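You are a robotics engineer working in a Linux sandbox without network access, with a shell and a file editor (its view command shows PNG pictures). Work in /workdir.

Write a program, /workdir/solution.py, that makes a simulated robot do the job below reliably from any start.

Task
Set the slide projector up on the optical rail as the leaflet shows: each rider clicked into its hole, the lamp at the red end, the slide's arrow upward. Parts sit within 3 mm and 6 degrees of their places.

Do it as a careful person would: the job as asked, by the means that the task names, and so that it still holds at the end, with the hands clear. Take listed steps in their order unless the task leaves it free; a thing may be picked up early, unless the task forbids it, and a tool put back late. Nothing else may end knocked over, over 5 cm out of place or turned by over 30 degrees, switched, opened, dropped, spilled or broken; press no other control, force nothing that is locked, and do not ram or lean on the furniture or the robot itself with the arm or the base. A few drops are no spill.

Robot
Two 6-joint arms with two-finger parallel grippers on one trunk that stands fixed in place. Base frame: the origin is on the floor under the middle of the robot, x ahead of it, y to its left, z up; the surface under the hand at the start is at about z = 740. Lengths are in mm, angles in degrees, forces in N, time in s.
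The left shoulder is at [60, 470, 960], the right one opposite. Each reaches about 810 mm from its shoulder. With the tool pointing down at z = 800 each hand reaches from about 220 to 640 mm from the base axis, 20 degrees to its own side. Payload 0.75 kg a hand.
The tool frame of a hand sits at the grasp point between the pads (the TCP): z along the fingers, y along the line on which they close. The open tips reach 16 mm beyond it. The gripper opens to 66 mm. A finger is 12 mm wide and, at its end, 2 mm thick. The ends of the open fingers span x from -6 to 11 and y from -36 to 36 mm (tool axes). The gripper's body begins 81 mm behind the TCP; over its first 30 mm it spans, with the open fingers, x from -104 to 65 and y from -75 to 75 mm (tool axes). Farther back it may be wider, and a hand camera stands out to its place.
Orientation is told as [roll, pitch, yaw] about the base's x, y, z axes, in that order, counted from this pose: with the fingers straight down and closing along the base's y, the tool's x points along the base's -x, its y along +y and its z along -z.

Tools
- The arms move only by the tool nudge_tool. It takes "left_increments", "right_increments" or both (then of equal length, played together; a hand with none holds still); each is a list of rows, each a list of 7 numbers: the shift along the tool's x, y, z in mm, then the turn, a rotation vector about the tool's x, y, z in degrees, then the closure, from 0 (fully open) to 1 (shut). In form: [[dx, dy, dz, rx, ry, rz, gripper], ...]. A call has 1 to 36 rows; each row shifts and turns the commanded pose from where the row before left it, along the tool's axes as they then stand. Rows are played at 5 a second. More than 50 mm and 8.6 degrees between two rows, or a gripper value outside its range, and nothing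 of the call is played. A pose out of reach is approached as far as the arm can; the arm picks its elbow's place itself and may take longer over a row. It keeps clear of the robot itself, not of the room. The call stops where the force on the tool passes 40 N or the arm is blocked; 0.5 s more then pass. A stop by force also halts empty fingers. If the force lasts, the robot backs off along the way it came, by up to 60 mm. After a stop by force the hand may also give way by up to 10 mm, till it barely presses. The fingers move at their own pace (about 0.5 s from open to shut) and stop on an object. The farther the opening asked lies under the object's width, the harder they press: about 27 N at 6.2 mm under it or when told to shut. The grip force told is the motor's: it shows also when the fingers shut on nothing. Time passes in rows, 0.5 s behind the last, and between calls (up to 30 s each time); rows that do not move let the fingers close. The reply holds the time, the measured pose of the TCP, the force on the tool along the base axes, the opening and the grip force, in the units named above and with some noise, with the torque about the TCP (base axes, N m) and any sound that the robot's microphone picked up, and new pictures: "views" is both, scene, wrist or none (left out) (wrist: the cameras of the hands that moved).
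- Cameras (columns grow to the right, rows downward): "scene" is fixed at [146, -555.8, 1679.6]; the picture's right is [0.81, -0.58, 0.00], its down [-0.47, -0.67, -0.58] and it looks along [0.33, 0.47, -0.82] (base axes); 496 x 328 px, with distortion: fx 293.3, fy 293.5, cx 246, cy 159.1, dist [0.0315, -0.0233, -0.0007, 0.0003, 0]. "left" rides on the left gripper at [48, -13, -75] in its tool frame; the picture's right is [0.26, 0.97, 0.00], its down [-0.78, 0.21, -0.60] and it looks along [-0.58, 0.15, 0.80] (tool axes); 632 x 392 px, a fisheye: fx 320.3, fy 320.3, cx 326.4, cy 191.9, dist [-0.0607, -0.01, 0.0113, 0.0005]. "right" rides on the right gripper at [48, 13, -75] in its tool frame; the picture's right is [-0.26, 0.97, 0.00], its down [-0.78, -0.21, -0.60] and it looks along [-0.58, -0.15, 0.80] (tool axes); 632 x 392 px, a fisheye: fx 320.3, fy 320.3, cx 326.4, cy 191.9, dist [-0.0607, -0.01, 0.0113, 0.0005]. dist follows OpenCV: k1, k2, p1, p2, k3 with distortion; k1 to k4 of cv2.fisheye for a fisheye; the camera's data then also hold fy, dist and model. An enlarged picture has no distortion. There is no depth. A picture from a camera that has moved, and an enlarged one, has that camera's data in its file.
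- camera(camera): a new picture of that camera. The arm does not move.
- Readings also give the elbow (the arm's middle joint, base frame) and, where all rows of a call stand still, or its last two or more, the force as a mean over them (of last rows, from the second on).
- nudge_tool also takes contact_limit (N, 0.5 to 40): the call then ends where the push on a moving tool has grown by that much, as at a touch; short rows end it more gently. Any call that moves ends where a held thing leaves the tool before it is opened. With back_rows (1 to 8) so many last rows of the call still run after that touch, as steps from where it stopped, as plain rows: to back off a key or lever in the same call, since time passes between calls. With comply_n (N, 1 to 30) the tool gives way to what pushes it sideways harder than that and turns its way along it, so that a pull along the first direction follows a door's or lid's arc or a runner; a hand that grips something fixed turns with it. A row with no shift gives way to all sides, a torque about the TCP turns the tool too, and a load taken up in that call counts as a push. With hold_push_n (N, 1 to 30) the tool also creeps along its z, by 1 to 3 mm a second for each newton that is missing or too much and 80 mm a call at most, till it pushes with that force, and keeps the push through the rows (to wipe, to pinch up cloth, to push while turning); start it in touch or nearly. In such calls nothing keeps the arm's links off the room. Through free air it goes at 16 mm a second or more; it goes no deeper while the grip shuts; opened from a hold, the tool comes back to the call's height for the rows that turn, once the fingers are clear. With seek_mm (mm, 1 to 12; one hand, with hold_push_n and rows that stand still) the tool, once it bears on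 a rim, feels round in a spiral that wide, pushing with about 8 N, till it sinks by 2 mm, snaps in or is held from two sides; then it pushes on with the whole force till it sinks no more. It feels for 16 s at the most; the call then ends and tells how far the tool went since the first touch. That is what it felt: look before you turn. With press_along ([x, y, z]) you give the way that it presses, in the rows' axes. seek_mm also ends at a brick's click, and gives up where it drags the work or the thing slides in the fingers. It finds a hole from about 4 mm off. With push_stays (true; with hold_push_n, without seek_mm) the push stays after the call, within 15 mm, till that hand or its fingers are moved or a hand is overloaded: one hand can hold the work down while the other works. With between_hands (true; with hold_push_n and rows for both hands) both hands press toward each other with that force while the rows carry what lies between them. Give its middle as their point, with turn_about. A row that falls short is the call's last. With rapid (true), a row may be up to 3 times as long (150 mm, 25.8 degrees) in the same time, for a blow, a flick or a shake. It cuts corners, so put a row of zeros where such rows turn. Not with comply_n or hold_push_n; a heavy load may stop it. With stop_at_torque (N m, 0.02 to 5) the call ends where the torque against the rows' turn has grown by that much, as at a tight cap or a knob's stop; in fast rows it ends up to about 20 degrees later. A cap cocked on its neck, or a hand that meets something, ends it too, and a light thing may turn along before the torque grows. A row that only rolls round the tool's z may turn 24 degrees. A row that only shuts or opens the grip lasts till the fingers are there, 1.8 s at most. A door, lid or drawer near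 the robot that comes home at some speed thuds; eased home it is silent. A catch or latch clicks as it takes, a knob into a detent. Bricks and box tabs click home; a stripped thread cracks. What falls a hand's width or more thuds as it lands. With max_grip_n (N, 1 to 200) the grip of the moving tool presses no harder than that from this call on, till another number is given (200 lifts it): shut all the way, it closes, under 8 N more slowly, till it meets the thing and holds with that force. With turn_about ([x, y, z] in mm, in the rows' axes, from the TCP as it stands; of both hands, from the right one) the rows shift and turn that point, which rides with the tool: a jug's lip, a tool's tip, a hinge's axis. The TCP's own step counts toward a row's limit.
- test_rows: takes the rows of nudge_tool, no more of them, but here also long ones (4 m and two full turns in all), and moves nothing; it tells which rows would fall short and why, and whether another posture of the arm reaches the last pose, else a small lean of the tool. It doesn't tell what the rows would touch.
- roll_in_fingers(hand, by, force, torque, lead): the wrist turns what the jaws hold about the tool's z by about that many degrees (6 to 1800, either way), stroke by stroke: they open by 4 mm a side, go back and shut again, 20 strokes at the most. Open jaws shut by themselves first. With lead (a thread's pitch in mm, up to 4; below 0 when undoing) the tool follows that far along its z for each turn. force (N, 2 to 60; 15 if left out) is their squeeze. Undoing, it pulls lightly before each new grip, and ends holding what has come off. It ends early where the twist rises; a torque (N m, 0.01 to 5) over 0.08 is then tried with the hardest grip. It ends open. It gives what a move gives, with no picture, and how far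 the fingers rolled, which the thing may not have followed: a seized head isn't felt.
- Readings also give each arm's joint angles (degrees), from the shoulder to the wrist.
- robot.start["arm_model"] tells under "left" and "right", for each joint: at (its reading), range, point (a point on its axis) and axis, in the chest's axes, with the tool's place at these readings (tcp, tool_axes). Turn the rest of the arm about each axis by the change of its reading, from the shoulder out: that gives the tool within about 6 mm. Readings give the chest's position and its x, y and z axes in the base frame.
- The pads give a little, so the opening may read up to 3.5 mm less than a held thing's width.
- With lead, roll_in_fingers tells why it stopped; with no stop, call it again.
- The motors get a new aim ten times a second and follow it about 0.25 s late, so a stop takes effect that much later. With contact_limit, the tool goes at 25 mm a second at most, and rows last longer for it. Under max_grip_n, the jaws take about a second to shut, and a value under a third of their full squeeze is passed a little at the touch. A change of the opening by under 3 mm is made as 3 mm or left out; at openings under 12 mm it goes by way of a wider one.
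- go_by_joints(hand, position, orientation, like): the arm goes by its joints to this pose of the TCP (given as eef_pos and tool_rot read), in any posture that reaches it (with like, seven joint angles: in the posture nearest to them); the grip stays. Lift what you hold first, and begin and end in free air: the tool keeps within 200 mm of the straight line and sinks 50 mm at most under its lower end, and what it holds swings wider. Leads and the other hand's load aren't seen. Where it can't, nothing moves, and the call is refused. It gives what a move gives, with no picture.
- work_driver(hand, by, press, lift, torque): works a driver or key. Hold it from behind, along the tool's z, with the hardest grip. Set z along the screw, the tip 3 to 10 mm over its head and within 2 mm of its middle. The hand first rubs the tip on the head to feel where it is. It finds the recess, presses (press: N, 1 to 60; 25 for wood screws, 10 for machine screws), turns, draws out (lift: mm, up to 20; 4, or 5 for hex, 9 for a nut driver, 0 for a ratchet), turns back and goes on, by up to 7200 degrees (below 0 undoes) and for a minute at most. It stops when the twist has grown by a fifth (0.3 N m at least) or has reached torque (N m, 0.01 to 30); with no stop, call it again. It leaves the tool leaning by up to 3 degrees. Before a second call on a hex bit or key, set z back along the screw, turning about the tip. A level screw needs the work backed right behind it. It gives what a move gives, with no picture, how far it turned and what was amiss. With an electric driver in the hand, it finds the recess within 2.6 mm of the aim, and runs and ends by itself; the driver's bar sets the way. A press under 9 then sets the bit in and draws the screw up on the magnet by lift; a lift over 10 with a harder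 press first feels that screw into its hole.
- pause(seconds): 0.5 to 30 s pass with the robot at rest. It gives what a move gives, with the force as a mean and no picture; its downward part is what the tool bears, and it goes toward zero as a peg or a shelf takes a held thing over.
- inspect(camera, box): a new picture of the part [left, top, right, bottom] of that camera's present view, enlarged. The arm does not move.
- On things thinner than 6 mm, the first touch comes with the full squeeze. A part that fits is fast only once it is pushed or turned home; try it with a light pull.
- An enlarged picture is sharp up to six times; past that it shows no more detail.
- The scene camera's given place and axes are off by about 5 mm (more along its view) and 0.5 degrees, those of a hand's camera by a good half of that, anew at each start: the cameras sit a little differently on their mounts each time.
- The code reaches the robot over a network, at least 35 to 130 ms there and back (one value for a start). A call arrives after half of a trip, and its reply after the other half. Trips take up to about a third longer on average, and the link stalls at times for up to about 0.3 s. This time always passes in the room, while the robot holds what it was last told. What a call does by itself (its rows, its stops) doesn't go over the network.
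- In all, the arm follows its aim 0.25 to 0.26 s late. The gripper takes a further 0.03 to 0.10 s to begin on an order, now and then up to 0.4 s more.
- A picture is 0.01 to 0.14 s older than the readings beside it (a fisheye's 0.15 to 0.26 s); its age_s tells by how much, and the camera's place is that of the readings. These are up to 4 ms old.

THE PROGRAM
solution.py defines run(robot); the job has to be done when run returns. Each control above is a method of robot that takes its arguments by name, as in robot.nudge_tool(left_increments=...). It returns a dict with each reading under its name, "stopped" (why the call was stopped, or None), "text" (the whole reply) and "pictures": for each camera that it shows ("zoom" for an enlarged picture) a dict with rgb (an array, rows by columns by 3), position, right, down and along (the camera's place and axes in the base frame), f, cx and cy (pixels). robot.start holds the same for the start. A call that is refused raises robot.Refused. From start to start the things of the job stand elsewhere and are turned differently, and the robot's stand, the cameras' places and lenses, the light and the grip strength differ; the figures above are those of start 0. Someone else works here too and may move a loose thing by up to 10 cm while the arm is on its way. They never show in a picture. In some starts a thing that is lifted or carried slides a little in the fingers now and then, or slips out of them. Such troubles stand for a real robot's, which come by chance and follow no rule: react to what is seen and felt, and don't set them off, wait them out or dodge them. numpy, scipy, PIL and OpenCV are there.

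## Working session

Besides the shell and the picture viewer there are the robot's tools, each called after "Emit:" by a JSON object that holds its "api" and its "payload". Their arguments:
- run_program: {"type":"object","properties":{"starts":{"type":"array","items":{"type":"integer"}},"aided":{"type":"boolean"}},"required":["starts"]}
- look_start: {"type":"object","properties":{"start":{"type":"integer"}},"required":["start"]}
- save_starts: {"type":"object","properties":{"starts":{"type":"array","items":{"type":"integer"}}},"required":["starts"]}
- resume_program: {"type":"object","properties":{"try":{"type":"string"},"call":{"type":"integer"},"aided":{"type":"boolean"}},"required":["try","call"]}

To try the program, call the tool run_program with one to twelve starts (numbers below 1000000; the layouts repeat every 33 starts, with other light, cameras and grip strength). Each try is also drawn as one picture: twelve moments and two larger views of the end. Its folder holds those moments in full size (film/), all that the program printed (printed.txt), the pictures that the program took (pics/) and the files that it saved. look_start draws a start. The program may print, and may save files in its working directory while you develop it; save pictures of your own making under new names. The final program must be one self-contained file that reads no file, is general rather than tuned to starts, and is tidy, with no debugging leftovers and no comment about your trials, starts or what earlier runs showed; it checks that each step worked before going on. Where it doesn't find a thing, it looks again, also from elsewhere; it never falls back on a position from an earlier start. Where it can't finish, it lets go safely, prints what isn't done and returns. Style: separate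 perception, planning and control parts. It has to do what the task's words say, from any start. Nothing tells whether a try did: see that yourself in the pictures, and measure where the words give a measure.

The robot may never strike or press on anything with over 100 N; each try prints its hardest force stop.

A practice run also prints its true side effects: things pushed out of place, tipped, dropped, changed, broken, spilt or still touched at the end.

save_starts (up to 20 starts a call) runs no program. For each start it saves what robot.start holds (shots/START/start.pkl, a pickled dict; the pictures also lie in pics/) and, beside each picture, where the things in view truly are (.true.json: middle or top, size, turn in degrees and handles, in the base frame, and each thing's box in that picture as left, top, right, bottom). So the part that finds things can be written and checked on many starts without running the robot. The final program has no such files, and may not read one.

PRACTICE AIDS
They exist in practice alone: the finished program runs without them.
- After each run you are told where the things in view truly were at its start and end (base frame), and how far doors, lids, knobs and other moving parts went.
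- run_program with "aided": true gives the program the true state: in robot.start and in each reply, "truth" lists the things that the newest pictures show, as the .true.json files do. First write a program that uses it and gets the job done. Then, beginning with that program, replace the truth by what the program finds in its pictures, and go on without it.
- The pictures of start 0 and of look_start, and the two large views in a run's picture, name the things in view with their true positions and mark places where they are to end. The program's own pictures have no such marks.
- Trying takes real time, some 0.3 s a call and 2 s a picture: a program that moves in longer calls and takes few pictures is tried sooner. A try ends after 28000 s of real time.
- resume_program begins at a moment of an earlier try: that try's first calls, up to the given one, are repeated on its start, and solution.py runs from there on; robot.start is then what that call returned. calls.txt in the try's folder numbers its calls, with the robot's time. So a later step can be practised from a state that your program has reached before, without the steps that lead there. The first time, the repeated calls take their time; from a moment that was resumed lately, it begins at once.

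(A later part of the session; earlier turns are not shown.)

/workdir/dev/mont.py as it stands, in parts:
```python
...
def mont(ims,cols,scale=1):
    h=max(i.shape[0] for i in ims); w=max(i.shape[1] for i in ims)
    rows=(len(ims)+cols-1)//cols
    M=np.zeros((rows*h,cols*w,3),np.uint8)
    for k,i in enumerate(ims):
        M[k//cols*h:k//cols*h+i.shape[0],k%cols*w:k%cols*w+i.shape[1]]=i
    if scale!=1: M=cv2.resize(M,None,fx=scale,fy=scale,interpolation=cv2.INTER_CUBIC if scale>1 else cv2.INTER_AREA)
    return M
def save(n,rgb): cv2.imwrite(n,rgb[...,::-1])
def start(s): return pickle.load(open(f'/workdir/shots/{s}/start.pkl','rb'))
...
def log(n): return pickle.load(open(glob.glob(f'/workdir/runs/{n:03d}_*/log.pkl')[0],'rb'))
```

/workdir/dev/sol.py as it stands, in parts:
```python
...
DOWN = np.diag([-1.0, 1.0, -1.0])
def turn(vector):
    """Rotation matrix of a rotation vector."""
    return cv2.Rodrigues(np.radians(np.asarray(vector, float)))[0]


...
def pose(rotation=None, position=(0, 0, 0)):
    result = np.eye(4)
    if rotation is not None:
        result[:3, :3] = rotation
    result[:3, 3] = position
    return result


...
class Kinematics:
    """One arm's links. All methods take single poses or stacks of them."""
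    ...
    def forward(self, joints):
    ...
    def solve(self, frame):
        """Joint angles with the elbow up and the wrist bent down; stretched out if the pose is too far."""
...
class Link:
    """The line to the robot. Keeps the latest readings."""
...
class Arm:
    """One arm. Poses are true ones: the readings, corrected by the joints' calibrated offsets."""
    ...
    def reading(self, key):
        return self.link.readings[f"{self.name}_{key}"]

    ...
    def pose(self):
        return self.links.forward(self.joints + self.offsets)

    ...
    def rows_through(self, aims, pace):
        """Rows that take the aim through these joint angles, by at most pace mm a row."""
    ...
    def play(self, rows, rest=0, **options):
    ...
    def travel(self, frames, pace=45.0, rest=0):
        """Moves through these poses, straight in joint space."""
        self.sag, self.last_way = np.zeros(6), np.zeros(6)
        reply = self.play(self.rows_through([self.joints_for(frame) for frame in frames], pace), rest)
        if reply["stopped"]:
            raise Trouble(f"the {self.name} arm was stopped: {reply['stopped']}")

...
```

```bash
cd /workdir; cat dev/mont.py dev/viz.py dev/base.py; cat build.sh; cat dev/t1.py | head -40; cat dev/t5.py | head -60
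```

```text
import sys,pickle,cv2,numpy as np
def mont(ims,cols,scale=1):
    h=max(i.shape[0] for i in ims); w=max(i.shape[1] for i in ims)
    rows=(len(ims)+cols-1)//cols
    M=np.zeros((rows*h,cols*w,3),np.uint8)
    for k,i in enumerate(ims):
        M[k//cols*h:k//cols*h+i.shape[0],k%cols*w:k%cols*w+i.shape[1]]=i
    if scale!=1: M=cv2.resize(M,None,fx=scale,fy=scale,interpolation=cv2.INTER_CUBIC if scale>1 else cv2.INTER_AREA)
    return M
def save(n,rgb): cv2.imwrite(n,rgb[...,::-1])
def start(s): return pickle.load(open(f'/workdir/shots/{s}/start.pkl','rb'))
import json,glob
def truth(s):
    T={}
    for f in glob.glob(f'/workdir/shots/{s}/pics/*.true.json'):
        for t in json.load(open(f))['things']:
            T[(t['name'],tuple(t.get('centre',t.get('top',[]))))]=t
    return list(T.values())
def log(n): return pickle.load(open(glob.glob(f'/workdir/runs/{n:03d}_*/log.pkl')[0],'rb'))
from mont import *
from sol import *
import base
np.set_printoptions(precision=2,suppress=True,linewidth=170)
def draw(pic,items,scale=1,gamma=.75,others=(),crop=None):
    im=(255*(pic.rgb/255)**gamma).astype(np.uint8)
    im[pic.usable==0]=im[pic.usable==0]//2+np.array([40,0,40],np.uint8)
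    im=cv2.resize(im,None,fx=scale,fy=scale,interpolation=cv2.INTER_CUBIC); allp=[]
    for k,(sh,T) in enumerate(items):
        _,px,n,sp=visible_edges(pic,sh,T,[i for j,i in enumerate(items) if j!=k and others=='all'])
        t=n[:,::-1]*[-1,1]*np.maximum(sp[:,None]*.2,.5); allp.append(px)
        for a,b in zip(px-t,px+t):
            cv2.line(im,tuple(np.rint(((a+.5)*scale-.5)*16).astype(int)),tuple(np.rint(((b+.5)*scale-.5)*16).astype(int)),[(255,0,0),(0,255,0),(0,255,255),(255,0,255),(255,255,0),(0,0,255)][k%6],1,cv2.LINE_AA,4)
    if crop:
        c=np.clip((np.nan_to_num(allp[0].mean(0))*scale).astype(int)-crop//2,0,np.array(im.shape[1::-1])-crop); im=im[c[1]:c[1]+crop,c[0]:c[0]+crop]
    return im
def mounts(s):
    S=start(s); return {h:find_camera_mount(Picture(S['pictures'][h]),inverse(base.read(S,h))@camera_pose(S['pictures'][h]),65.9) for h in('left','right')}
def shots(n,s):
    M=mounts(s); out=[]; r=start(s)
    for l in log(n):
        if 'left_eef_pos' in l[2]: r=l[2]
        for c,d in l[2].get('pictures',{}).items():
            h=l[1]['camera'] if c=='zoom' else c
            if h=='scene': continue
            p=Picture(d); cover_fingers(p,M[h],r[h+'_grip_width']); p.h=h; p.r=r; p.M=M[h]; p.tool=base.read(r,h); p.C=p.tool@M[h]; p.zoom=c=='zoom'; out.append(p)
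    return out
def init(p,sh,W,ds=(-10,0,10)):
    T=inverse(p.C)@W
    fr=[pose(None,unit(T[:3,3])*d)@T@spin(z=a) for d in ds for a in(-4,-2,0,2,4)]
    c=search_shape(p,sh,fr,7,keep=5)
    f=max((fit_shape([p],sh,T,[10,10,10,5,5,5],reach=r) for _,T in c for r in(3,7)),key=lambda f:f.support)
    del p.edge_maps
    return [p,f.frame,0,f.frame]
import numpy as np, cv2, pickle, time
from scipy.spatial.transform import Rotation as Rot
np.set_printoptions(precision=2,suppress=True,linewidth=160)
DOWN=np.diag([-1.,1,-1])
def pose(R=None,p=(0,0,0)):
    T=np.eye(4)
    if R is not None: T[:3,:3]=R
    T[:3,3]=p; return T
def rv(v): return Rot.from_rotvec(np.asarray(v,float),degrees=True).as_matrix()
def rvec(R): return Rot.from_matrix(R[:3,:3]).as_rotvec(degrees=True)
def inv(T): return pose(T[:3,:3].T,-T[:3,:3].T@T[:3,3])
def read(r,h): return pose(Rot.from_euler('xyz',r[h+'_tool_rot'],degrees=True).as_matrix()@DOWN,r[h+'_eef_pos'])
def campose(p): return pose(np.array([p['right'],p['down'],p['along']]).T,p['position'])
def project(p,X):
    C=campose(p); x=(np.asarray(X,float)-C[:3,3])@C[:3,:3]
    if p.get('model')=='fisheye':
        r=np.hypot(x[...,0],x[...,1]); t=np.arctan2(r,x[...,2]); k=p['dist']
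        s=t*(1+k[0]*t**2+k[1]*t**4+k[2]*t**6+k[3]*t**8)/np.maximum(r,1e-9)
    else: s=1/x[...,2]
    return x[...,:2]*s[...,None]*p['f']+[p['cx'],p['cy']]
class Bot:
    def __init__(s,robot):
        s.robot=robot; s.r=robot.start; s.log=[]
        s.g={h:(0. if s.r[h+'_grip_width']>64 else 1. if s.r[h+'_grasp_force']>5 else 1-s.r[h+'_grip_width']/66) for h in('left','right')}
        s.cmd={h:read(s.r,h) for h in s.g}
    def call(s,n,**k):
        t=time.time(); r=getattr(s.robot,n)(**k)
        if 'left_eef_pos' in r: s.r=r
        s.log.append((n,k,r,time.time()-t)); return r
    def T(s,h): return read(s.r,h)
    def rows(s,h,A,B,step=30,ang=7):
        d=B[:3,3]-A[:3,3]; w=rvec(A[:3,:3].T@B[:3,:3])
        n=max(1,int(np.ceil(max(np.linalg.norm(d)/step,np.linalg.norm(w)/ang))))
        return [[*((A[:3,:3]@rv(w*i/n)).T@d/n).tolist(),*(w/n).tolist(),s.g[h]] for i in range(n)]
    def go(s,h,B,step=30,ang=7,still=0,frm='cmd',**k):
        rows=s.rows(h,s.cmd[h] if frm=='cmd' else s.T(h),B,step,ang)+[[0]*6+[s.g[h]]]*still
        s.cmd[h]=B.copy()
        for i in range(0,len(rows),36):
            r=s.call('nudge_tool',**{h+'_increments':rows[i:i+36]},**k)
            if r['stopped']: print('STOP',r['stopped']); break
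        return r
    def err(s,h,B):
        T=s.T(h); return np.r_[T[:3,3]-B[:3,3],rvec(T[:3,:3]@B[:3,:3].T)]
    def grip(s,h,g,**k):
        s.g[h]=g; return s.call('nudge_tool',**{h+'_increments':[[0]*6+[g]]*2},**k)
    def pic(s,h):
        r=s.call('camera',camera=h); return r['pictures'][h]
    def zoom(s,h,p,X,half):
        u=project(p,X); b=[u[0]-half,u[1]-half,u[0]+half,u[1]+half]
        b=[int(np.clip(v,0,m)) for v,m in zip(b,[p['rgb'].shape[1],p['rgb'].shape[0]]*2)]
        return s.call('inspect',camera=h,box=b)['pictures']['zoom']
    def save(s): pickle.dump(s.log,open('log.pkl','wb'))
def look(h,X,d,yaw,tilt=0):
    R=rv([0,0,yaw])@rv([0,-tilt,0])@DOWN
    sg=1 if h=='left' else -1
    c=np.array([48,-13*sg,-75.]); a=np.array([-.35,.1*sg,.93])
    return pose(R,np.array(X,float)-R@(c+a*d))
def Rz(a): return rv([0,0,a])
def Ry(a): return rv([0,a,0])
def joints(r,h): return np.array(r[h+'_joint angles'])[[0,1,3,4,5,6]]
def fk(h,q):
    s=-1 if h=='left' else 1
    A=Rz(s*q[0])@Ry(q[1]); B=A@Ry(q[2]); C=B@Rz(s*q[3])@Ry(q[4])@Rz(s*q[5])
    return pose(C,np.array([60,-470*s,960.])+A@[59.55,0,300]+B@[0,0,300]+C@[0,0,199.7])
def ik(h,T):
    s=-1 if h=='left' else 1
    w=T[:3,3]-199.7*T[:3,2]-[60,-470*s,960.]; a=np.hypot(59.55,300); d=np.linalg.norm(w); dg=np.degrees
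    q1=dg(np.arctan2(w[1],w[0])); o=dg(np.arctan2(59.55,300))
    q2=dg(np.arctan2(np.hypot(*w[:2]),w[2])-np.arccos((a*a+d*d-9e4)/(2*a*d)))-o
    q3=180-dg(np.arccos((a*a+9e4-d*d)/(600*a)))+o
    e=Rot.from_matrix((Rz(q1)@Ry(q2+q3)).T@T[:3,:3]).as_euler('ZYZ',degrees=True)
    return np.array([s*q1,q2,q3,s*e[0],e[1],s*e[2]])
#!/bin/bash
cd /workdir; python3 - <<'P'
import glob
open('dev/sol.py','w').write('\n\n'.join(open(f).read().rstrip()+'\n' for f in sorted(glob.glob('src/*.py'))))
P
from viz import *
L=log(5); Z=[l[2]['pictures']['zoom'] for l in L if l[0]=='inspect']
def frame_boxes(x,y,hx,hy,z0,z1,b,c):
    return [(-x,x,hy,y,z0,z1,b,c),(-x,x,-y,-hy,z0,z1,b,c),(hx,x,-hy,hy,z0,z1,b,c),(-x,-hx,-hy,hy,z0,z1,b,c)]
def pnp(k,P,U):
    z=Z[k]; U=631-(np.array(U,float)%632)
    K=np.array([[z['f'],0,z['cx']],[0,z['f'],z['cy']],[0,0,1]])
    ok,r,t=cv2.solvePnP(np.array(P,float),U,K,None,flags=cv2.SOLVEPNP_SQPNP)
    T=pose(cv2.Rodrigues(r)[0],t.ravel()); print(k,'res',abs(Picture(z).project(apply(T,P))-U).max()); return T
def hit(k,T,u,ax,v):
    d=T[:3,:3].T@Picture(Z[k]).rays(631-np.array(u,float)%632); o=inverse(T)[:3,3]; return o+d*(v-o[ax])/d[ax]
if __name__=='__main__':
  T=pnp(2,[(16,-22,38),(-16,-22,38),(16,22,38),(16,-22,0),(-16,22,38)],[(1573,222),(1390,146),(1755,61),(1594,440),(1580,8)])
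  print('rider',[hit(2,T,u,2,38) for u in [(1524,107),(1571,73),(1632,93),(1586,130)]],[hit(2,T,u,0,16) for u in [(1584,346),(1588,381),(1620,352),(1622,404),(1738,228),(1590,426)]])
  T=pnp(6,[(7,-30,76),(-7,-30,76),(7,30,76),(-7,30,76),(13,-13,0)],[(176,1528),(125,1488),(416,1352),(362,1314),(274,1707)])
  print('holder',[hit(6,T,u,0,7) for u in [(188,1659),(186,1643),(398,1484),(195,1516),(216,1520),(221,1615),(373,1485),(378,1380)]])
  T=pnp(10,[(34,30,32),(34,-30,32),(34,30,76),(34,-30,76),(20,30,32),(20,-30,32)],[(1091,222),(802,213),(1074,81),(822,71),(1083,260),(805,251)])
  print('lamp',[hit(10,T,u,0,34) for u in [(806,183),(854,184),(1043,190),(828,184)]],[hit(10,T,u,2,32) for u in [(834,346),(1037,352),(918,282),(965,283)]],[hit(10,T,u,0,5) for u in [(915,426),(965,427)]],[hit(10,T,u,0,20) for u in [(879,143),(1012,143),(945,93),(945,74)]],[hit(10,T,u,2,0) for u in [(920,439),(959,441)]])
  C=base.campose(Z[3]); R=pose(turn([0,0,-151]),[425,-17,740]); T=inverse(C)@R
  print('rail',[hit(3,T,u,2,34) for u in [(339,836),(367,839),(348,853),(334,898),(319,945),(296,1022),(233,1224)]],[hit(3,T,u,2,10) for u in [(291,861),(284,881),(404,880),(403,900),(176,1108),(146,1168),(371,1173),(362,1248)]])
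  F=log(6); z=[l[2]['pictures']['zoom'] for l in F if l[0]=='inspect'][0]; M=inverse(base.read(F[1][2],'right'))@base.campose(z); p=Picture(z)
  for y,us in ((-33,[(178,220),(194,250),(161,285),(79,617),(124,590),(0,362)]),(33,[(444,155),(447,190),(477,217),(630,560),(600,242)]),(-16.5,[(239,205),(253,237),(229,271),(179,610),(212,580),(95,352)]),(16.5,[(372,173),(378,204),(397,237),(522,584),(524,605),(455,280)])):
    d=p.rays(us)@M[:3,:3].T; print(y,(M[:3,3]+d*((y-M[1,3])/d[:,1:2]))[:,::2].round(1).tolist())
  Ms=[inverse(base.read(l[2],'right'))@base.campose(l[2]['pictures']['right']) for l in F[-96:]]; print(np.mean(Ms,0).round(4).tolist())
from lsq import *
from t1 import frame_boxes
def slot(x,z0,z1,post,lip,top,g,b,t=7,ztop=76):
    B=[(x-t,x+t,-30,30,z0,z1,b,'k')]
    for s in(-1,1):
        B.append((x-t,x+t,*sorted((s*post,s*30)),z1,ztop,b,'k'))
        for u in(-1,1): B.append((*sorted((x+u*g,x+u*t)),*sorted((s*lip,s*post)),z1,top,0,'k'))
    return B
def rider(arg,leg=12,gap=15.3,hole=5.4,b=.3,ch=2,x=16):
    return Shape(frame_boxes(x,22,hole,hole,18,38,b,'g')+[(-x,x,-22,22,leg,18,b,'g'),(-x,x,gap,22,ch,leg,0,'g'),(-x,x,-22,-gap,ch,leg,0,'g')])
def holder(arg,z0=34,z1=42,post=25.4,lip=21,top=74.5,g=3.4,b=.7,s=14,sz=18,t=7,pg=5):
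    return Shape(slot(0,z0,z1,post,lip,top,g,b,t)+[(-pg,pg,-pg,pg,2.5,z0,0,'m'),(-s,s,-s,s,0,sz,.3,'w')])
def lamp(arg,z0=34,z1=42,post=25.4,lip=20.5,top=75,g=3.4,b=.7,w=27,px=6,bb=2,r=16,wz=67,zb=34,t=7,ztop=76,pg=5,ch=2.5,back=-20):
    return Shape(slot(27,z0,z1,post,lip,top,g,b,t,ztop)+[(px-pg,px+pg,-pg,pg,ch,zb,0,'m'),(back,20,-w,w,zb,92,bb,'gr')],[ring((20.2,0,wz),EX,r,24)])
def screen(arg,t=2,z0=40,c0=34,c1=44,cw=15,b=.7,s=14,sz=18,ct=6):
    return Shape([(-ct,ct,-cw,cw,c0,c1,.7,'k'),(-t,t,-45,45,z0,112,b,'wh'),(-5,5,-5,5,2.5,c0,0,'m'),(-s,s,-s,s,0,sz,.3,'w')])
def mount(arg,sx=10,sy=31,sz=14,b=.6,r=18.5,t=3):
    return Shape([(-t,t,-25,25,2,48,b,'o'),(-t,t,-23,23,0,50,b,'o'),(-sx,sx,-sy,sy,0,sz,.3,'w')],[ring((t*s,0,25),EX*s,r,24) for s in(1,-1)])
def rail(arg,w=15,z0=10,h1=-135.5,h2=-71,h3=-24,h4=40,h5=139.5,f1=-120,f2=117,fw=17,cap=4,fl=60,fb=1.5,r=2.6,e=164.5):
    return Shape([(-164.5,-164.5+cap,-w,w,z0,34,0,'r'),(-164.5+cap,e,-w,w,z0,34,0,'m')]+[(f-fw,f+fw,-fl,fl,0,z0,fb,'k') for f in(f1,f2)],[ring((h,0,34),EZ,r) for h in(h1,h2,h3,h4,h5)],spacing=7)
if __name__=='__main__':
  A=[p for p in shots(5,0) if p.zoom]; B=[p for p in shots(7,3) if p.zoom]; B=B[:14]+B[23:37]+B[14:23]+B[37:]
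  W=lambda x,y,z,a:pose(turn([0,0,a]),[x,y,z]); ims=[]; bl=[6,6,4,4,3,3,2,2,1.5,1.5,1,1]
  def do(mk,prs,show,bl=bl,**k):
    V=[init(p,mk(0),w) for p,w in prs]; print(mk.__name__); par=joint(mk,V,bl,**k)
    for i in show: ims.append(draw(V[i][0],[(mk(0,**par),V[i][1])],crop=470))
    return V
  do(rail,[(p,W(476,-41,740,-86)) for p in B[:28]],[0,20],bl=[12,12,8,8]+bl,fixed=['e'])
  do(lamp,[(A[k],W(451,409,776,137)@spin(y=-90)@shift(-7,0,-46)) for k in(9,10,11)],[1,2])
  do(screen,[(A[7],W(552,-484,749,-92))]+[(p,W(538,-432,749,-90)) for p in B[28:31]],[1])
  do(mount,[(A[8],W(380,-397,749,-92))]+[(p,W(513,-352,749,-90)) for p in B[31:34]]+[(p,W(363,-432,749,-90)) for p in B[34:37]],[1])
  do(holder,[(A[k],W(578,347,749,-85)) for k in(12,13)]+[(A[6],W(572,-329,749,-92))],[])
  do(rider,[(A[k],W(378,-188,740,-62)) for k in(1,2)]+[(A[5],W(505,-295,749,-161))],[],bl=[2,2,1,1,1])
  ims+=[cv2.resize(draw(p,[]),(470,470)) for p in B[38:]]
  save('../tmp/a.png',mont(ims,4))
```

```bash
cd /workdir; cat runs/009_start5/printed.txt; cat shots/0/pics/000_scene.true.json | head -120; ls shots/0 shots/0/pics runs/009_start5
```

```text
travel [-1.6   0.41 -9.91] [-1.09  0.8  -0.1 ] gap [-0.1  -1.56  1.07 -0.33 -0.83  0.23] e [ 0.1   1.56 -1.07  0.33  0.83 -0.23]
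15 [ 0.33 -0.19  1.51] [ 0.27 -0.5  -0.07] gap [-0.21 -1.16  0.47  0.17 -0.33 -0.32] e [ 0.11 -0.41  0.6  -0.5  -0.5   0.57]
8 [-1.51  1.69  4.15] [ 0.72 -0.1   0.14] gap [-0.32  0.64 -0.03  0.39  0.1  -0.35] e [ 0.11 -0.69  0.44  0.18 -0.43  0.11]
8 [-1.94 -4.26 -4.09] [-0.82  0.5  -0.38] gap [-0.3   0.48 -0.49 -0.03  0.06 -0.37] e [-0.02  0.16  0.36  0.11  0.53  0.12]
8 [1.29 2.24 0.04] [ 0.45 -0.1   0.11] gap [-0.24 -0.9  -0.29 -0.    0.2  -0.2 ] e [-0.08  0.13 -0.2   0.08 -0.43 -0.04]
8 [-0.66 -1.56 -2.42] [-0.36  0.3   0.13] gap [ 0.08 -1.    0.17 -0.09  0.24  0.06] e [-0.07  0.1   0.19  0.17  0.06 -0.3 ]
8 [-0.65 -1.8  -1.86] [-0.45  0.4  -0.01] gap [ 0.18 -1.17 -0.31 -0.36 -0.1   0.41] e [-0.09  0.17 -0.08  0.27  0.4  -0.35]
4 [0.26 0.22 2.62] [-0.  -0.3 -0.2] gap [ 0.05 -1.14  0.43 -0.06 -0.44  0.1 ] e [ 0.13 -0.11 -0.22 -0.3   0.34  0.3 ]
0 [0.52 0.77 2.46] [ 0.64  0.1  -0.2 ] gap [-0.12  0.62  0.36 -0.07 -0.18  0.08] e [-0.16 -0.34  0.07  0.36 -0.26  0.04]
still [0.52 0.77 2.46] [ 0.64  0.1  -0.2 ] gap [-0.12  0.62  0.36 -0.07 -0.18  0.08] e [-0.16 -0.34  0.07  0.36 -0.26  0.04]
still [0.52 0.77 2.46] [ 0.64  0.1  -0.2 ] gap [-0.12  0.62  0.36 -0.07 -0.18  0.08] e [-0.16 -0.34  0.07  0.36 -0.26  0.04]
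[0.12 0.8  0.31 0.09 0.11 0.33]
travel [-0.44 -0.25 -6.96] [-0.5   0.85 -0.1 ] gap [ 0.08 -1.12  0.56 -0.13 -0.41 -0.09] e [-0.08  1.12 -0.56  0.13  0.41  0.09]
15 [-0.4   0.29  0.63] [0.1 0.  0.3] gap [ 0.14 -1.07  0.58 -0.12 -0.52  0.06] e [-0.02 -0.05 -0.02  0.16  0.11 -0.38]
8 [-1.33  0.29 -0.27] [0.1 0.  0.1] gap [ 0.04  0.66  0.28 -0.42 -0.3   0.31] e [ 0.09 -0.12  0.3   0.17 -0.22 -0.17]
8 [-0.63 -0.2  -1.2 ] [ 0.  -0.   0.1] gap [-0.13  0.63 -0.56 -0.51  0.12  0.33] e [ 0.02  0.03  0.21  0.09 -0.2  -0.19]
8 [0.63 0.69 0.13] [ 0.1  -0.19  0.13] gap [-0.13  0.62 -0.5  -0.44  0.27  0.31] e [ 0.02  0.04 -0.06  0.02 -0.15 -0.17]
8 [0.63 0.59 0.13] [ 0.1  -0.19  0.13] gap [-0.12  0.63 -0.52 -0.44  0.42  0.32] e [ 0.01  0.03 -0.04  0.02 -0.15 -0.18]
8 [-0.95 -0.57 -0.6 ] [-0.3   0.28  0.3 ] gap [-0.12  0.48 -0.29 -0.3  -0.13  0.21] e [ 0.01  0.18 -0.27 -0.12  0.56 -0.08]
4 [1.99 0.8  1.1 ] [ 0.   -0.19 -0.07] gap [-0.09  0.51  0.64 -0.07 -0.55  0.19] e [-0.02  0.12 -0.46 -0.23  0.14  0.22]
0 [ 0.82 -1.29 -0.93] [-0.1  -0.28 -0.2 ] gap [-0.08  0.61  0.29  0.19 -0.08 -0.12] e [-0.03 -0.1   0.35 -0.26 -0.47  0.18]
still [ 0.82 -1.29 -0.93] [-0.1  -0.28 -0.2 ] gap [-0.08  0.61  0.29  0.19 -0.08 -0.12] e [-0.03 -0.1   0.35 -0.26 -0.47  0.18]
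still [ 0.82 -1.29 -0.93] [-0.1  -0.28 -0.2 ] gap [-0.08  0.61  0.29  0.19 -0.08 -0.12] e [-0.03 -0.1   0.35 -0.26 -0.47  0.18]
[0.13 0.83 0.34 0.23 0.17 0.33]
{"time_s": 0.0, "things": [{"name": "optical rail", "centre": [425.0, -17.0, 757.0], "size": [329.0, 120.0, 34.0], "yaw": -151.0, "tilt": 0, "foot_top_z": [740.0, 774.0], "box": [194, 134, 255, 206]}, {"name": "green lamp house", "centre": [451.0, 409.0, 776.0], "size": [54.0, 60.0, 92.0], "yaw": 137.0, "tilt": 90, "foot_top_z": [749.0, 803.0], "box": [176, 88, 190, 106]}, {"name": "black mount holder", "centre": [584.0, 272.0, 787.0], "size": [14.0, 60.0, 76.0], "yaw": -85.0, "tilt": 0, "foot_top_z": [749.0, 825.0], "box": [213, 91, 227, 106]}, {"name": "black mount holder", "centre": [578.0, 347.0, 787.0], "size": [14.0, 60.0, 76.0], "yaw": -85.0, "tilt": 0, "foot_top_z": [749.0, 825.0], "box": [212, 82, 217, 92]}, {"name": "black mount holder", "centre": [572.0, -329.0, 787.0], "size": [14.0, 60.0, 76.0], "yaw": -92.0, "tilt": 0, "foot_top_z": [749.0, 825.0], "box": [305, 196, 323, 213]}, {"name": "white screen", "centre": [552.0, -484.0, 805.0], "size": [12.0, 90.0, 112.0], "yaw": -92.0, "tilt": 0, "foot_top_z": [749.0, 861.0], "box": [331, 231, 361, 257]}, {"name": "yellow filter", "centre": [571.0, 426.0, 774.0], "size": [6.0, 50.0, 50.0], "yaw": -85.0, "tilt": 0, "foot_top_z": [749.0, 799.0], "box": [195, 78, 205, 83]}, {"name": "blue condenser lens", "centre": [377.0, -477.0, 774.0], "size": [6.0, 50.0, 50.0], "yaw": -92.0, "tilt": 0, "foot_top_z": [749.0, 799.0], "box": [288, 275, 305, 289]}, {"name": "orange arrow slide", "centre": [380.0, -397.0, 774.0], "size": [6.0, 50.0, 50.0], "yaw": -92.0, "tilt": 0, "foot_top_z": [749.0, 799.0], "box": [273, 251, 288, 266]}, {"name": "red projection lens", "centre":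 [530.0, -403.0, 774.0], "size": [6.0, 50.0, 50.0], "yaw": -92.0, "tilt": 0, "foot_top_z": [749.0, 799.0], "box": [311, 226, 326, 239]}, {"name": "grey rider", "centre": [407.0, 201.0, 763.0], "size": [32.0, 44.0, 38.0], "yaw": -172.0, "tilt": 14, "foot_top_z": [740.0, 787.0], "box": [190, 125, 200, 140]}, {"name": "grey rider", "centre": [546.0, 208.0, 763.0], "size": [32.0, 44.0, 38.0], "yaw": 41.0, "tilt": 14, "foot_top_z": [740.0, 787.0], "box": [214, 110, 228, 124]}, {"name": "grey rider", "centre": [402.0, 266.0, 768.0], "size": [32.0, 44.0, 38.0], "yaw": -153.0, "tilt": 0, "foot_top_z": [749.0, 787.0], "box": [180, 117, 191, 127]}, {"name": "grey rider", "centre": [378.0, -188.0, 759.0], "size": [32.0, 44.0, 38.0], "yaw": -62.0, "tilt": 0, "foot_top_z": [740.0, 778.0], "box": [234, 200, 248, 219]}, {"name": "grey rider", "centre": [505.0, -295.0, 768.0], "size": [32.0, 44.0, 38.0], "yaw": -161.0, "tilt": 0, "foot_top_z": [749.0, 787.0], "box": [282, 203, 298, 221]}, {"name": "left optics parts board", "centre": [478.0, 338.0, 753.0], "size": [250.0, 320.0, 27.0], "yaw": -85.0, "tilt": 0, "foot_top_z": [740.0, 767.0], "box": [170, 78, 239, 140]}]}runs/009_start5:
calls.txt
film
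film.png
pics
printed.txt
solution.py

shots/0:
pics
start.pkl

shots/0/pics:
000_left.json
000_left.png
000_left.true.json
000_right.json
000_right.png
000_right.true.json
000_scene.json
000_scene.png
000_scene.true.json
```

View /workdir/start0/pics/000_scene.png

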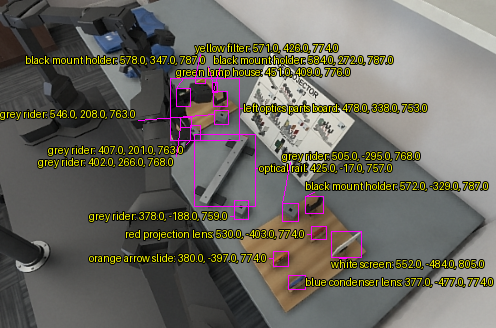

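```bash
cd /workdir; cat > solution.py <<'E'
import sys; sys.path.insert(0,'/workdir/dev')
from sol import *
import pickle
def run(robot):
    a=Arm(Link(robot),'right'); L=[]
    T=pose(turn([0,0,90])@turn([0,-20,0])@DOWN,[380,-60,900])
    a.travel([T]); q0=a.aim.copy()
    for j,(st,n) in enumerate([(.04,14),(.12,16),(.08,14),(.08,10),(.08,10),(.1,8)]):
        for k in list(range(1,n))+list(range(n,-n,-1))+list(range(-n,1)):
            q=q0.copy(); q[j]+=k*st
            a.play(a.rows_through([q],10))
            L.append((j,q-q0,a.joints-q0,np.array(a.reading('joint angles'))[[0,1,3,4,5,6]]-q0,a.reading('ft_force')))
    pickle.dump(L,open('log.pkl','wb'))
E
./build.sh; python3 -c "import matplotlib; print(matplotlib.__version__)"
```

```text
Traceback (most recent call last):
  File "<string>", line 1, in <module>
    import matplotlib; print(matplotlib.__version__)
    ^^^^^^^^^^^^^^^^^
ModuleNotFoundError: No module named 'matplotlib'
```

Emit:
{"api": "run_program", "payload": {"starts": [3], "aided": true}}

```text
start 3: the program ran to its end; ended at 220 s after 289 calls; force stops 0; side effects: none; picture: runs/010_start3/film.png
truly, at the start (base frame, mm): optical rail middle [476.0, -41.0, 757.0], turned -86.0 degrees; green lamp house middle [742.0, 441.0, 767.0], turned 46.0 degrees; black mount holder middle [542.0, 210.0, 787.0], turned -93.0 degrees; black mount holder middle [546.0, 285.0, 787.0], turned -93.0 degrees; black mount holder middle [553.0, -277.0, 787.0], turned -90.0 degrees; white screen middle [538.0, -432.0, 805.0], turned -90.0 degrees; yellow filter middle [550.0, 365.0, 774.0], turned -93.0 degrees; blue condenser lens middle [363.0, -432.0, 774.0], turned -90.0 degrees; orange arrow slide middle [363.0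, -352.0, 774.0], turned -90.0 degrees; red projection lens middle [513.0, -352.0, 774.0], turned -90.0 degrees; grey rider middle [268.0, 149.0, 756.0], turned 51.0 degrees; grey rider middle [397.0, 232.0, 768.0], turned -61.0 degrees; grey rider middle [324.0, 307.0, 768.0], turned -116.0 degrees; grey rider middle [326.0, -154.0, 759.0], turned -156.0 degrees; grey rider middle [461.0, -300.0, 768.0], turned 51.0 degrees; left optics parts board middle [446.0, 291.0, 753.0], turned -93.0 degrees
truly, at the end (base frame, mm): optical rail middle [476.0, -41.0, 757.0], turned -86.0 degrees; green lamp house middle [742.0, 441.0, 767.0], turned 46.0 degrees; black mount holder middle [542.0, 210.0, 787.0], turned -93.0 degrees; black mount holder middle [546.0, 285.0, 787.0], turned -93.0 degrees; black mount holder middle [553.0, -277.0, 787.0], turned -90.0 degrees; white screen middle [538.0, -432.0, 805.0], turned -90.0 degrees; yellow filter middle [550.0, 365.0, 774.0], turned -93.0 degrees; blue condenser lens middle [363.0, -432.0, 774.0], turned -90.0 degrees; orange arrow slide middle [363.0, -352.0, 774.0], turned -90.0 degrees; red projection lens middle [513.0, -352.0, 774.0], turned -90.0 degrees; grey rider middle [268.0, 149.0, 756.0], turned 51.0 degrees; grey rider middle [397.0, 232.0, 768.0], turned -61.0 degrees; grey rider middle [324.0, 307.0, 768.0], turned -116.0 degrees; grey rider middle [326.0, -154.0, 759.0], turned -156.0 degrees; grey rider middle [461.0, -300.0, 768.0], turned 51.0 degrees; left optics parts board middle [446.0, 291.0, 753.0], turned -93.0 degrees
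```

```bash
cd /workdir/dev; cat >> mont.py <<'E'
def plot(series,w=600,h=240,title=''):
    im=np.full((h,w,3),255,np.uint8); S=[np.asarray(s,float) for s in series]
    lo=min(s.min() for s in S); hi=max(s.max() for s in S)+1e-9
    for k,s in enumerate(S):
        P=np.c_[np.linspace(10,w-10,len(s)),h-10-(s-lo)/(hi-lo)*(h-30)].astype(np.int32)
        c=[(0,0,0),(255,0,0),(0,160,0),(0,0,255),(200,0,200),(0,180,180),(220,160,0),(128,128,128)][k%8]
        cv2.polylines(im,[P],False,c,1,cv2.LINE_AA)
        for p in P: cv2.circle(im,tuple(map(int,p)),1,c,-1)
    cv2.putText(im,f'{title} {lo:.2f}..{hi:.2f}',(5,14),0,.45,(0,0,0)); return im
E
cat > t10.py <<'E'
from mont import *
L=log(10); ims=[]
for j in range(6):
    R=[l for l in L if l[0]==j]; Q=np.array([l[2] for l in R]); 
    ims.append(plot([[l[1][j] for l in R]]+[Q[:,k]-(Q[0,k] if k!=j else 0) for k in range(6)],title=f'J{j+1} aim black; J1 r J2 g J3 b J4 m J5 c J6 y',h=330))
save('../tmp/a.png',mont(ims,2))
E
python3 t10.py
```

```text
(no output)
```

View /workdir/tmp/a.png

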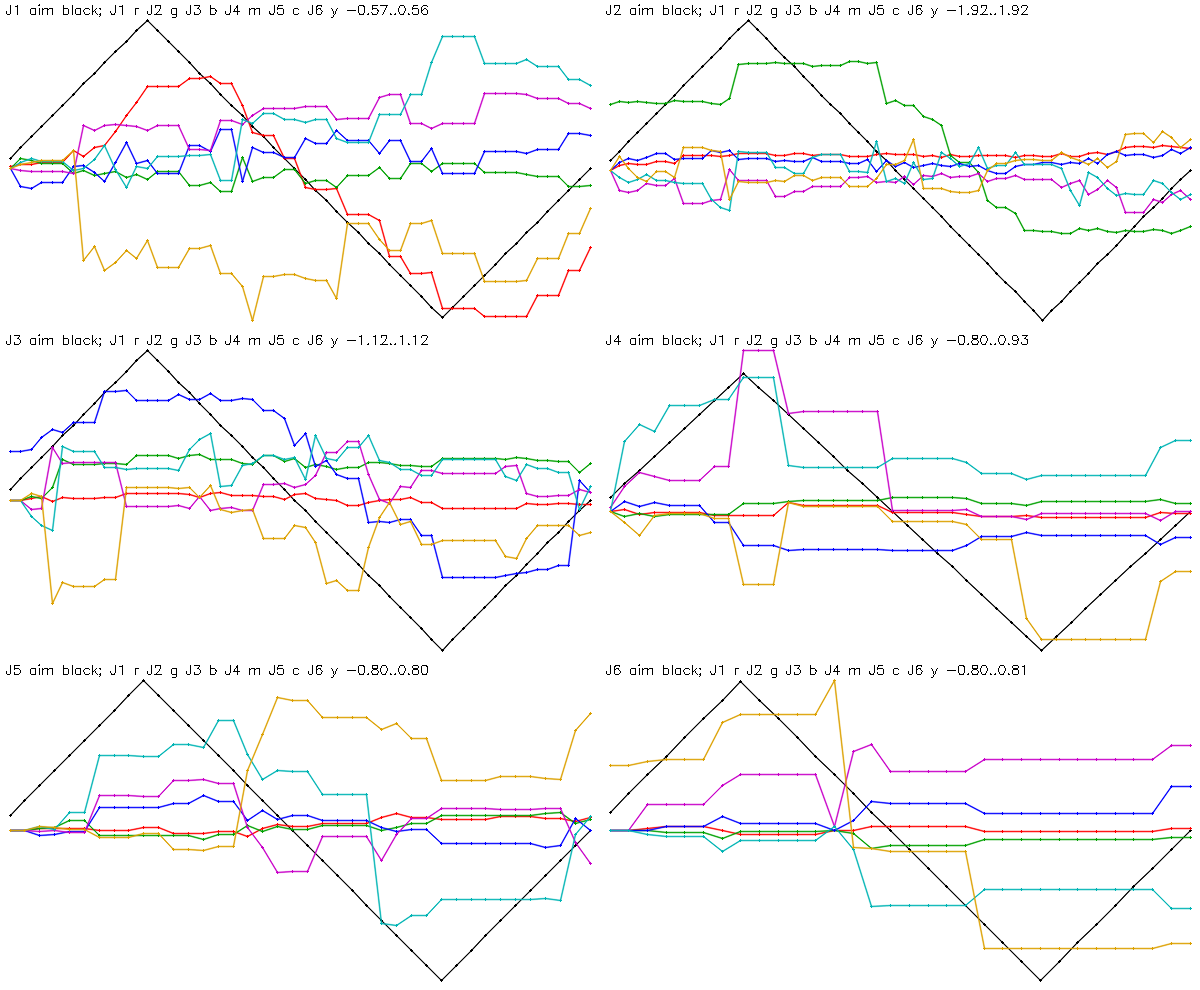

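```bash
cd /workdir/dev; cat > t10.py <<'E'
from viz import *
L=log(10); S=start(3); K=Kinematics(S['arm_model']['right'],np.array(S['chest position']))
T=pose(turn([0,0,90])@turn([0,-20,0])@DOWN,[380,-60,900]); q0=K.solve(T)
for j in (5,3):
  for l in [l for l in L if l[0]==j][:32]:
    F=K.forward(q0+l[2]); print('%.2f'%l[1][j],l[2],l[3],F[:3,3]-T[:3,3],l[4])
E
python3 t10.py
```

```text
0.10 [ 0.01 -0.35  0.13 -0.18  0.07  0.35] [ 0.03 -0.36  0.23 -0.22  0.03  0.38] [-0.2 -0.7  2.2] [-1.3, -0.2, 0.6]
0.20 [ 0.01 -0.35  0.13 -0.18  0.07  0.35] [ 0.03 -0.36  0.23 -0.22  0.03  0.38] [-0.2 -0.7  2.2] [-1.2, -2.5, 0.3]
0.30 [ 0.02 -0.35  0.14 -0.03  0.05  0.37] [ 0.03 -0.36  0.23 -0.02  0.03  0.28] [-0.5 -0.3  2.3] [-0.8, -0.6, 0.3]
0.40 [ 0.03 -0.36  0.16 -0.03  0.04  0.38] [ 0.03 -0.36  0.23 -0.02  0.03  0.28] [-0.6 -0.3  2.3] [-0.2, -0.4, -0.1]
0.50 [ 0.03 -0.36  0.16 -0.03  0.04  0.38] [ 0.03 -0.36  0.23 -0.02  0.03  0.28] [-0.6 -0.3  2.3] [-1.0, -0.6, 0.4]
0.60 [ 0.03 -0.36  0.16 -0.03  0.04  0.38] [ 0.03 -0.36  0.23 -0.02  0.03  0.28] [-0.6 -0.3  2.3] [-0.3, -0.1, 0.6]
0.70 [ 0.02 -0.39  0.21  0.07 -0.04  0.58] [ 0.03 -0.36  0.23 -0.02  0.03  0.58] [-0.6 -0.2  2.4] [-0.2, 0.3, 0.8]
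0.80 [-0.01 -0.36  0.17  0.12  0.02  0.62] [ 0.03 -0.36  0.23 -0.02  0.03  0.68] [-0.6 -0.2  2.3] [-1.5, -2.2, -0.7]
0.70 [-0.01 -0.36  0.17  0.12  0.02  0.62] [ 0.03 -0.36  0.23 -0.02  0.03  0.68] [-0.6 -0.2  2.3] [-2.8, -1.9, -0.7]
0.60 [-0.01 -0.36  0.17  0.12  0.02  0.62] [ 0.03 -0.36  0.23 -0.02  0.03  0.68] [-0.6 -0.2  2.3] [-3.1, -2.2, -0.5]
0.50 [-0.01 -0.36  0.17  0.12  0.02  0.62] [ 0.03 -0.36  0.23 -0.02  0.03  0.68] [-0.6 -0.2  2.3] [-2.1, -2.6, 0.5]
0.40 [-0.01 -0.36  0.17  0.12  0.02  0.62] [ 0.03 -0.36  0.23 -0.02  0.03  0.68] [-0.6 -0.2  2.3] [-2.5, -2.5, -1.0]
0.30 [ 0.01 -0.35  0.13 -0.15  0.09  0.81] [ 0.03 -0.36  0.23 -0.22  0.03  0.78] [-0.3 -0.7  2.2] [-3.1, -3.8, -1.2]
0.20 [ 0.02 -0.36  0.19  0.25 -0.03 -0.09] [ 0.03 -0.36  0.23  0.18  0.03 -0.12] [-0.9  0.2  2.4] [-0.5, -0.1, 0.7]
0.10 [ 0.04 -0.44  0.29  0.29 -0.33 -0.1 ] [ 0.03 -0.36  0.23  0.28 -0.17 -0.12] [-0.6  0.7  2.8] [1.4, 1.4, 1.2]
0.00 [ 0.03 -0.43  0.28  0.14 -0.33 -0.11] [ 0.03 -0.36  0.23  0.08 -0.17 -0.12] [-0.3  0.4  2.6] [-1.4, -1.3, -0.3]
-0.10 [ 0.03 -0.43  0.28  0.14 -0.33 -0.11] [ 0.03 -0.36  0.23  0.08 -0.17 -0.12] [-0.3  0.4  2.6] [-1.6, -0.9, 0.5]
-0.20 [ 0.03 -0.43  0.28  0.14 -0.33 -0.11] [ 0.03 -0.36  0.23  0.08 -0.17 -0.12] [-0.3  0.4  2.6] [-2.1, -0.8, 0.1]
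-0.30 [ 0.03 -0.43  0.28  0.14 -0.33 -0.11] [ 0.03 -0.36  0.23  0.08 -0.17 -0.12] [-0.3  0.4  2.6] [0.0, -0.7, 0.8]
-0.40 [ 0.03 -0.43  0.28  0.14 -0.33 -0.11] [ 0.03 -0.36  0.23  0.08 -0.17 -0.12] [-0.3  0.4  2.6] [-1.0, -1.7, 1.2]
-0.50 [ 0.01 -0.39  0.23  0.2  -0.24 -0.63] [ 0.03 -0.36  0.23  0.08 -0.17 -0.52] [-0.3  0.4  2.6] [-0.2, 0.4, 0.3]
-0.60 [ 0.01 -0.39  0.23  0.2  -0.24 -0.63] [ 0.03 -0.36  0.23  0.08 -0.17 -0.52] [-0.3  0.4  2.6] [0.3, 0.1, 0.2]
-0.70 [ 0.01 -0.39  0.23  0.2  -0.24 -0.63] [ 0.03 -0.36  0.23  0.08 -0.17 -0.52] [-0.3  0.4  2.6] [-0.2, 0.7, 1.0]
-0.80 [ 0.01 -0.39  0.23  0.2  -0.24 -0.63] [ 0.03 -0.36  0.23  0.08 -0.17 -0.52] [-0.3  0.4  2.6] [0.0, 0.0, 0.0]
-0.70 [ 0.01 -0.39  0.23  0.2  -0.24 -0.63] [ 0.03 -0.36  0.23  0.08 -0.17 -0.52] [-0.3  0.4  2.6] [1.0, 1.0, 0.9]
-0.60 [ 0.01 -0.39  0.23  0.2  -0.24 -0.63] [ 0.03 -0.36  0.23  0.08 -0.17 -0.52] [-0.3  0.4  2.6] [-0.4, 0.0, 0.7]
-0.50 [ 0.01 -0.39  0.23  0.2  -0.24 -0.63] [ 0.03 -0.36  0.23  0.08 -0.17 -0.52] [-0.3  0.4  2.6] [-0.7, 0.4, 0.5]
-0.40 [ 0.01 -0.39  0.23  0.2  -0.24 -0.63] [ 0.03 -0.36  0.23  0.08 -0.17 -0.52] [-0.3  0.4  2.6] [0.0, 0.7, 0.4]
-0.30 [ 0.01 -0.39  0.23  0.2  -0.24 -0.63] [ 0.03 -0.36  0.23  0.08 -0.17 -0.52] [-0.3  0.4  2.6] [-0.3, -0.7, 0.4]
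-0.20 [ 0.01 -0.39  0.23  0.2  -0.24 -0.63] [ 0.03 -0.36  0.23  0.08 -0.17 -0.52] [-0.3  0.4  2.6] [-0.8, -0.2, -1.0]
-0.10 [ 0.03 -0.38  0.37  0.28 -0.35 -0.61] [ 0.03 -0.36  0.33  0.18 -0.27 -0.52] [-0.8  0.3  1.8] [3.0, 2.5, 0.7]
0.00 [ 0.03 -0.38  0.37  0.28 -0.35 -0.61] [ 0.03 -0.36  0.33  0.18 -0.27 -0.52] [-0.8  0.3  1.8] [1.9, 1.7, 1.5]
0.08 [-0.04 -0.45  0.29  0.03 -0.42  0.08] [-0.07 -0.46  0.23 -0.02 -0.37  0.08] [ 0.7 -0.1  2.8] [2.4, 1.7, 1.4]
0.16 [-0.03 -0.48  0.35  0.15 -0.01  0.01] [-0.07 -0.46  0.33  0.08  0.03 -0.02] [-0.9 -0.8  2.5] [-3.1, -3.5, -0.3]
0.24 [-0.06 -0.47  0.32  0.23  0.09 -0.06] [-0.07 -0.46  0.33  0.08  0.13 -0.02] [-1.  -0.9  2.5] [-3.2, -3.1, -0.7]
0.32 [-0.05 -0.48  0.34  0.2   0.05  0.06] [-0.07 -0.46  0.33  0.08  0.13  0.08] [-1.  -0.9  2.5] [-1.8, -1.4, -0.7]
0.40 [-0.05 -0.47  0.32  0.18  0.2   0.07] [-0.07 -0.46  0.33  0.08  0.23  0.08] [-1.3 -1.2  2.4] [-3.7, -3.6, -0.8]
0.48 [-0.05 -0.47  0.32  0.18  0.2   0.07] [-0.07 -0.46  0.33  0.08  0.23  0.08] [-1.3 -1.2  2.4] [-4.7, -3.4, -0.8]
0.56 [-0.05 -0.47  0.32  0.18  0.2   0.07] [-0.07 -0.46  0.33  0.08  0.23  0.08] [-1.3 -1.2  2.4] [-4.2, -5.0, -0.5]
0.64 [-0.06 -0.47  0.23  0.26  0.23  0.03] [-0.07 -0.46  0.13  0.08  0.33  0.08] [-1.1 -0.8  3. ] [-5.2, -4.6, -0.4]
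0.72 [-0.06 -0.47  0.23  0.26  0.23  0.03] [-0.07 -0.46  0.13  0.08  0.33  0.08] [-1.1 -0.8  3. ] [-4.1, -5.3, -0.5]
0.80 [-0.07 -0.41  0.09  0.93  0.36 -0.34] [-0.07 -0.36  0.03  0.88  0.43 -0.32] [-2.2  0.8  3.6] [-1.6, -1.4, 0.4]
0.72 [-0.07 -0.41  0.09  0.93  0.36 -0.34] [-0.07 -0.36  0.03  0.88  0.43 -0.32] [-2.2  0.8  3.6] [-2.1, -2.0, 0.9]
0.64 [-0.07 -0.41  0.09  0.93  0.36 -0.34] [-0.07 -0.36  0.03  0.88  0.43 -0.32] [-2.2  0.8  3.6] [-1.4, -1.8, 0.4]
0.56 [ 0.01 -0.4   0.06  0.57 -0.15  0.13] [-0.07 -0.36  0.03  0.58 -0.07 -0.02] [-0.6  1.6  3.8] [-0.1, 0.2, 1.1]
0.48 [-0.01 -0.39  0.07  0.58 -0.16  0.11] [-0.07 -0.36  0.03  0.58 -0.07 -0.02] [-0.5  1.5  3.7] [-1.2, -1.4, 0.4]
0.40 [-0.01 -0.39  0.07  0.58 -0.16  0.11] [-0.07 -0.36  0.03  0.58 -0.07 -0.02] [-0.5  1.5  3.7] [0.2, 0.0, 0.8]
0.32 [-0.01 -0.39  0.07  0.58 -0.16  0.11] [-0.07 -0.36  0.03  0.58 -0.07 -0.02] [-0.5  1.5  3.7] [-2.0, -2.2, 0.1]
0.24 [-0.01 -0.39  0.07  0.58 -0.16  0.11] [-0.07 -0.36  0.03  0.58 -0.07 -0.02] [-0.5  1.5  3.7] [-2.6, -2.6, -0.3]
0.16 [-0.01 -0.39  0.07  0.58 -0.16  0.11] [-0.07 -0.36  0.03  0.58 -0.07 -0.02] [-0.5  1.5  3.7] [-2.1, -3.0, -0.1]
0.08 [-0.01 -0.39  0.07  0.58 -0.16  0.11] [-0.07 -0.36  0.03  0.58 -0.07 -0.02] [-0.5  1.5  3.7] [-2.9, -1.8, 0.6]
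0.00 [-0.05 -0.37  0.06  0.01 -0.11  0.02] [-0.07 -0.36  0.03 -0.02 -0.07 -0.02] [0.7 0.  3.1] [0.3, 0.9, 1.3]
-0.08 [-0.05 -0.37  0.06  0.01 -0.11  0.02] [-0.07 -0.36  0.03 -0.02 -0.07 -0.02] [0.7 0.  3.1] [2.2, 1.0, 1.3]
-0.16 [-0.05 -0.37  0.06  0.01 -0.11  0.02] [-0.07 -0.36  0.03 -0.02 -0.07 -0.02] [0.7 0.  3.1] [1.9, 0.8, 2.8]
-0.24 [-0.05 -0.37  0.06  0.01 -0.11  0.02] [-0.07 -0.36  0.03 -0.02 -0.07 -0.02] [0.7 0.  3.1] [1.3, 0.8, 1.3]
-0.32 [-0.05 -0.37  0.06  0.01 -0.11  0.02] [-0.07 -0.36  0.03 -0.02 -0.07 -0.02] [0.7 0.  3.1] [2.2, 1.1, 1.4]
-0.40 [-0.06 -0.38  0.09  0.01 -0.13  0.  ] [-0.07 -0.36  0.03 -0.02 -0.07 -0.02] [ 0.7 -0.1  3. ] [1.9, 1.7, 1.5]
-0.48 [-0.07 -0.41  0.14 -0.03 -0.2  -0.08] [-0.07 -0.36  0.03 -0.12 -0.07 -0.02] [ 0.9 -0.3  3. ] [1.3, 1.2, 1.9]
-0.56 [-0.07 -0.41  0.14 -0.03 -0.2  -0.08] [-0.07 -0.36  0.03 -0.12 -0.07 -0.02] [ 0.9 -0.3  3. ] [2.2, 1.1, 2.2]
-0.64 [-0.07 -0.41  0.14 -0.03 -0.2  -0.08] [-0.07 -0.36  0.03 -0.12 -0.07 -0.02] [ 0.9 -0.3  3. ] [1.7, 2.1, 1.5]
-0.72 [-0.07 -0.42  0.16 -0.04 -0.23 -0.54] [-0.07 -0.36  0.03 -0.12 -0.07 -0.52] [ 0.9 -0.3  3. ] [-0.4, 0.4, 0.5]
-0.80 [-0.08 -0.4   0.15 -0.01 -0.21 -0.66] [-0.07 -0.36  0.03 -0.12 -0.07 -0.62] [ 0.9 -0.3  2.9] [-0.6, 1.3, 0.8]
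-0.72 [-0.08 -0.4   0.15 -0.01 -0.21 -0.66] [-0.07 -0.36  0.03 -0.12 -0.07 -0.62] [ 0.9 -0.3  2.9] [1.1, 1.7, 0.9]
-0.64 [-0.08 -0.4   0.15 -0.01 -0.21 -0.66] [-0.07 -0.36  0.03 -0.12 -0.07 -0.62] [ 0.9 -0.3  2.9] [-0.2, 0.6, 0.8]
```

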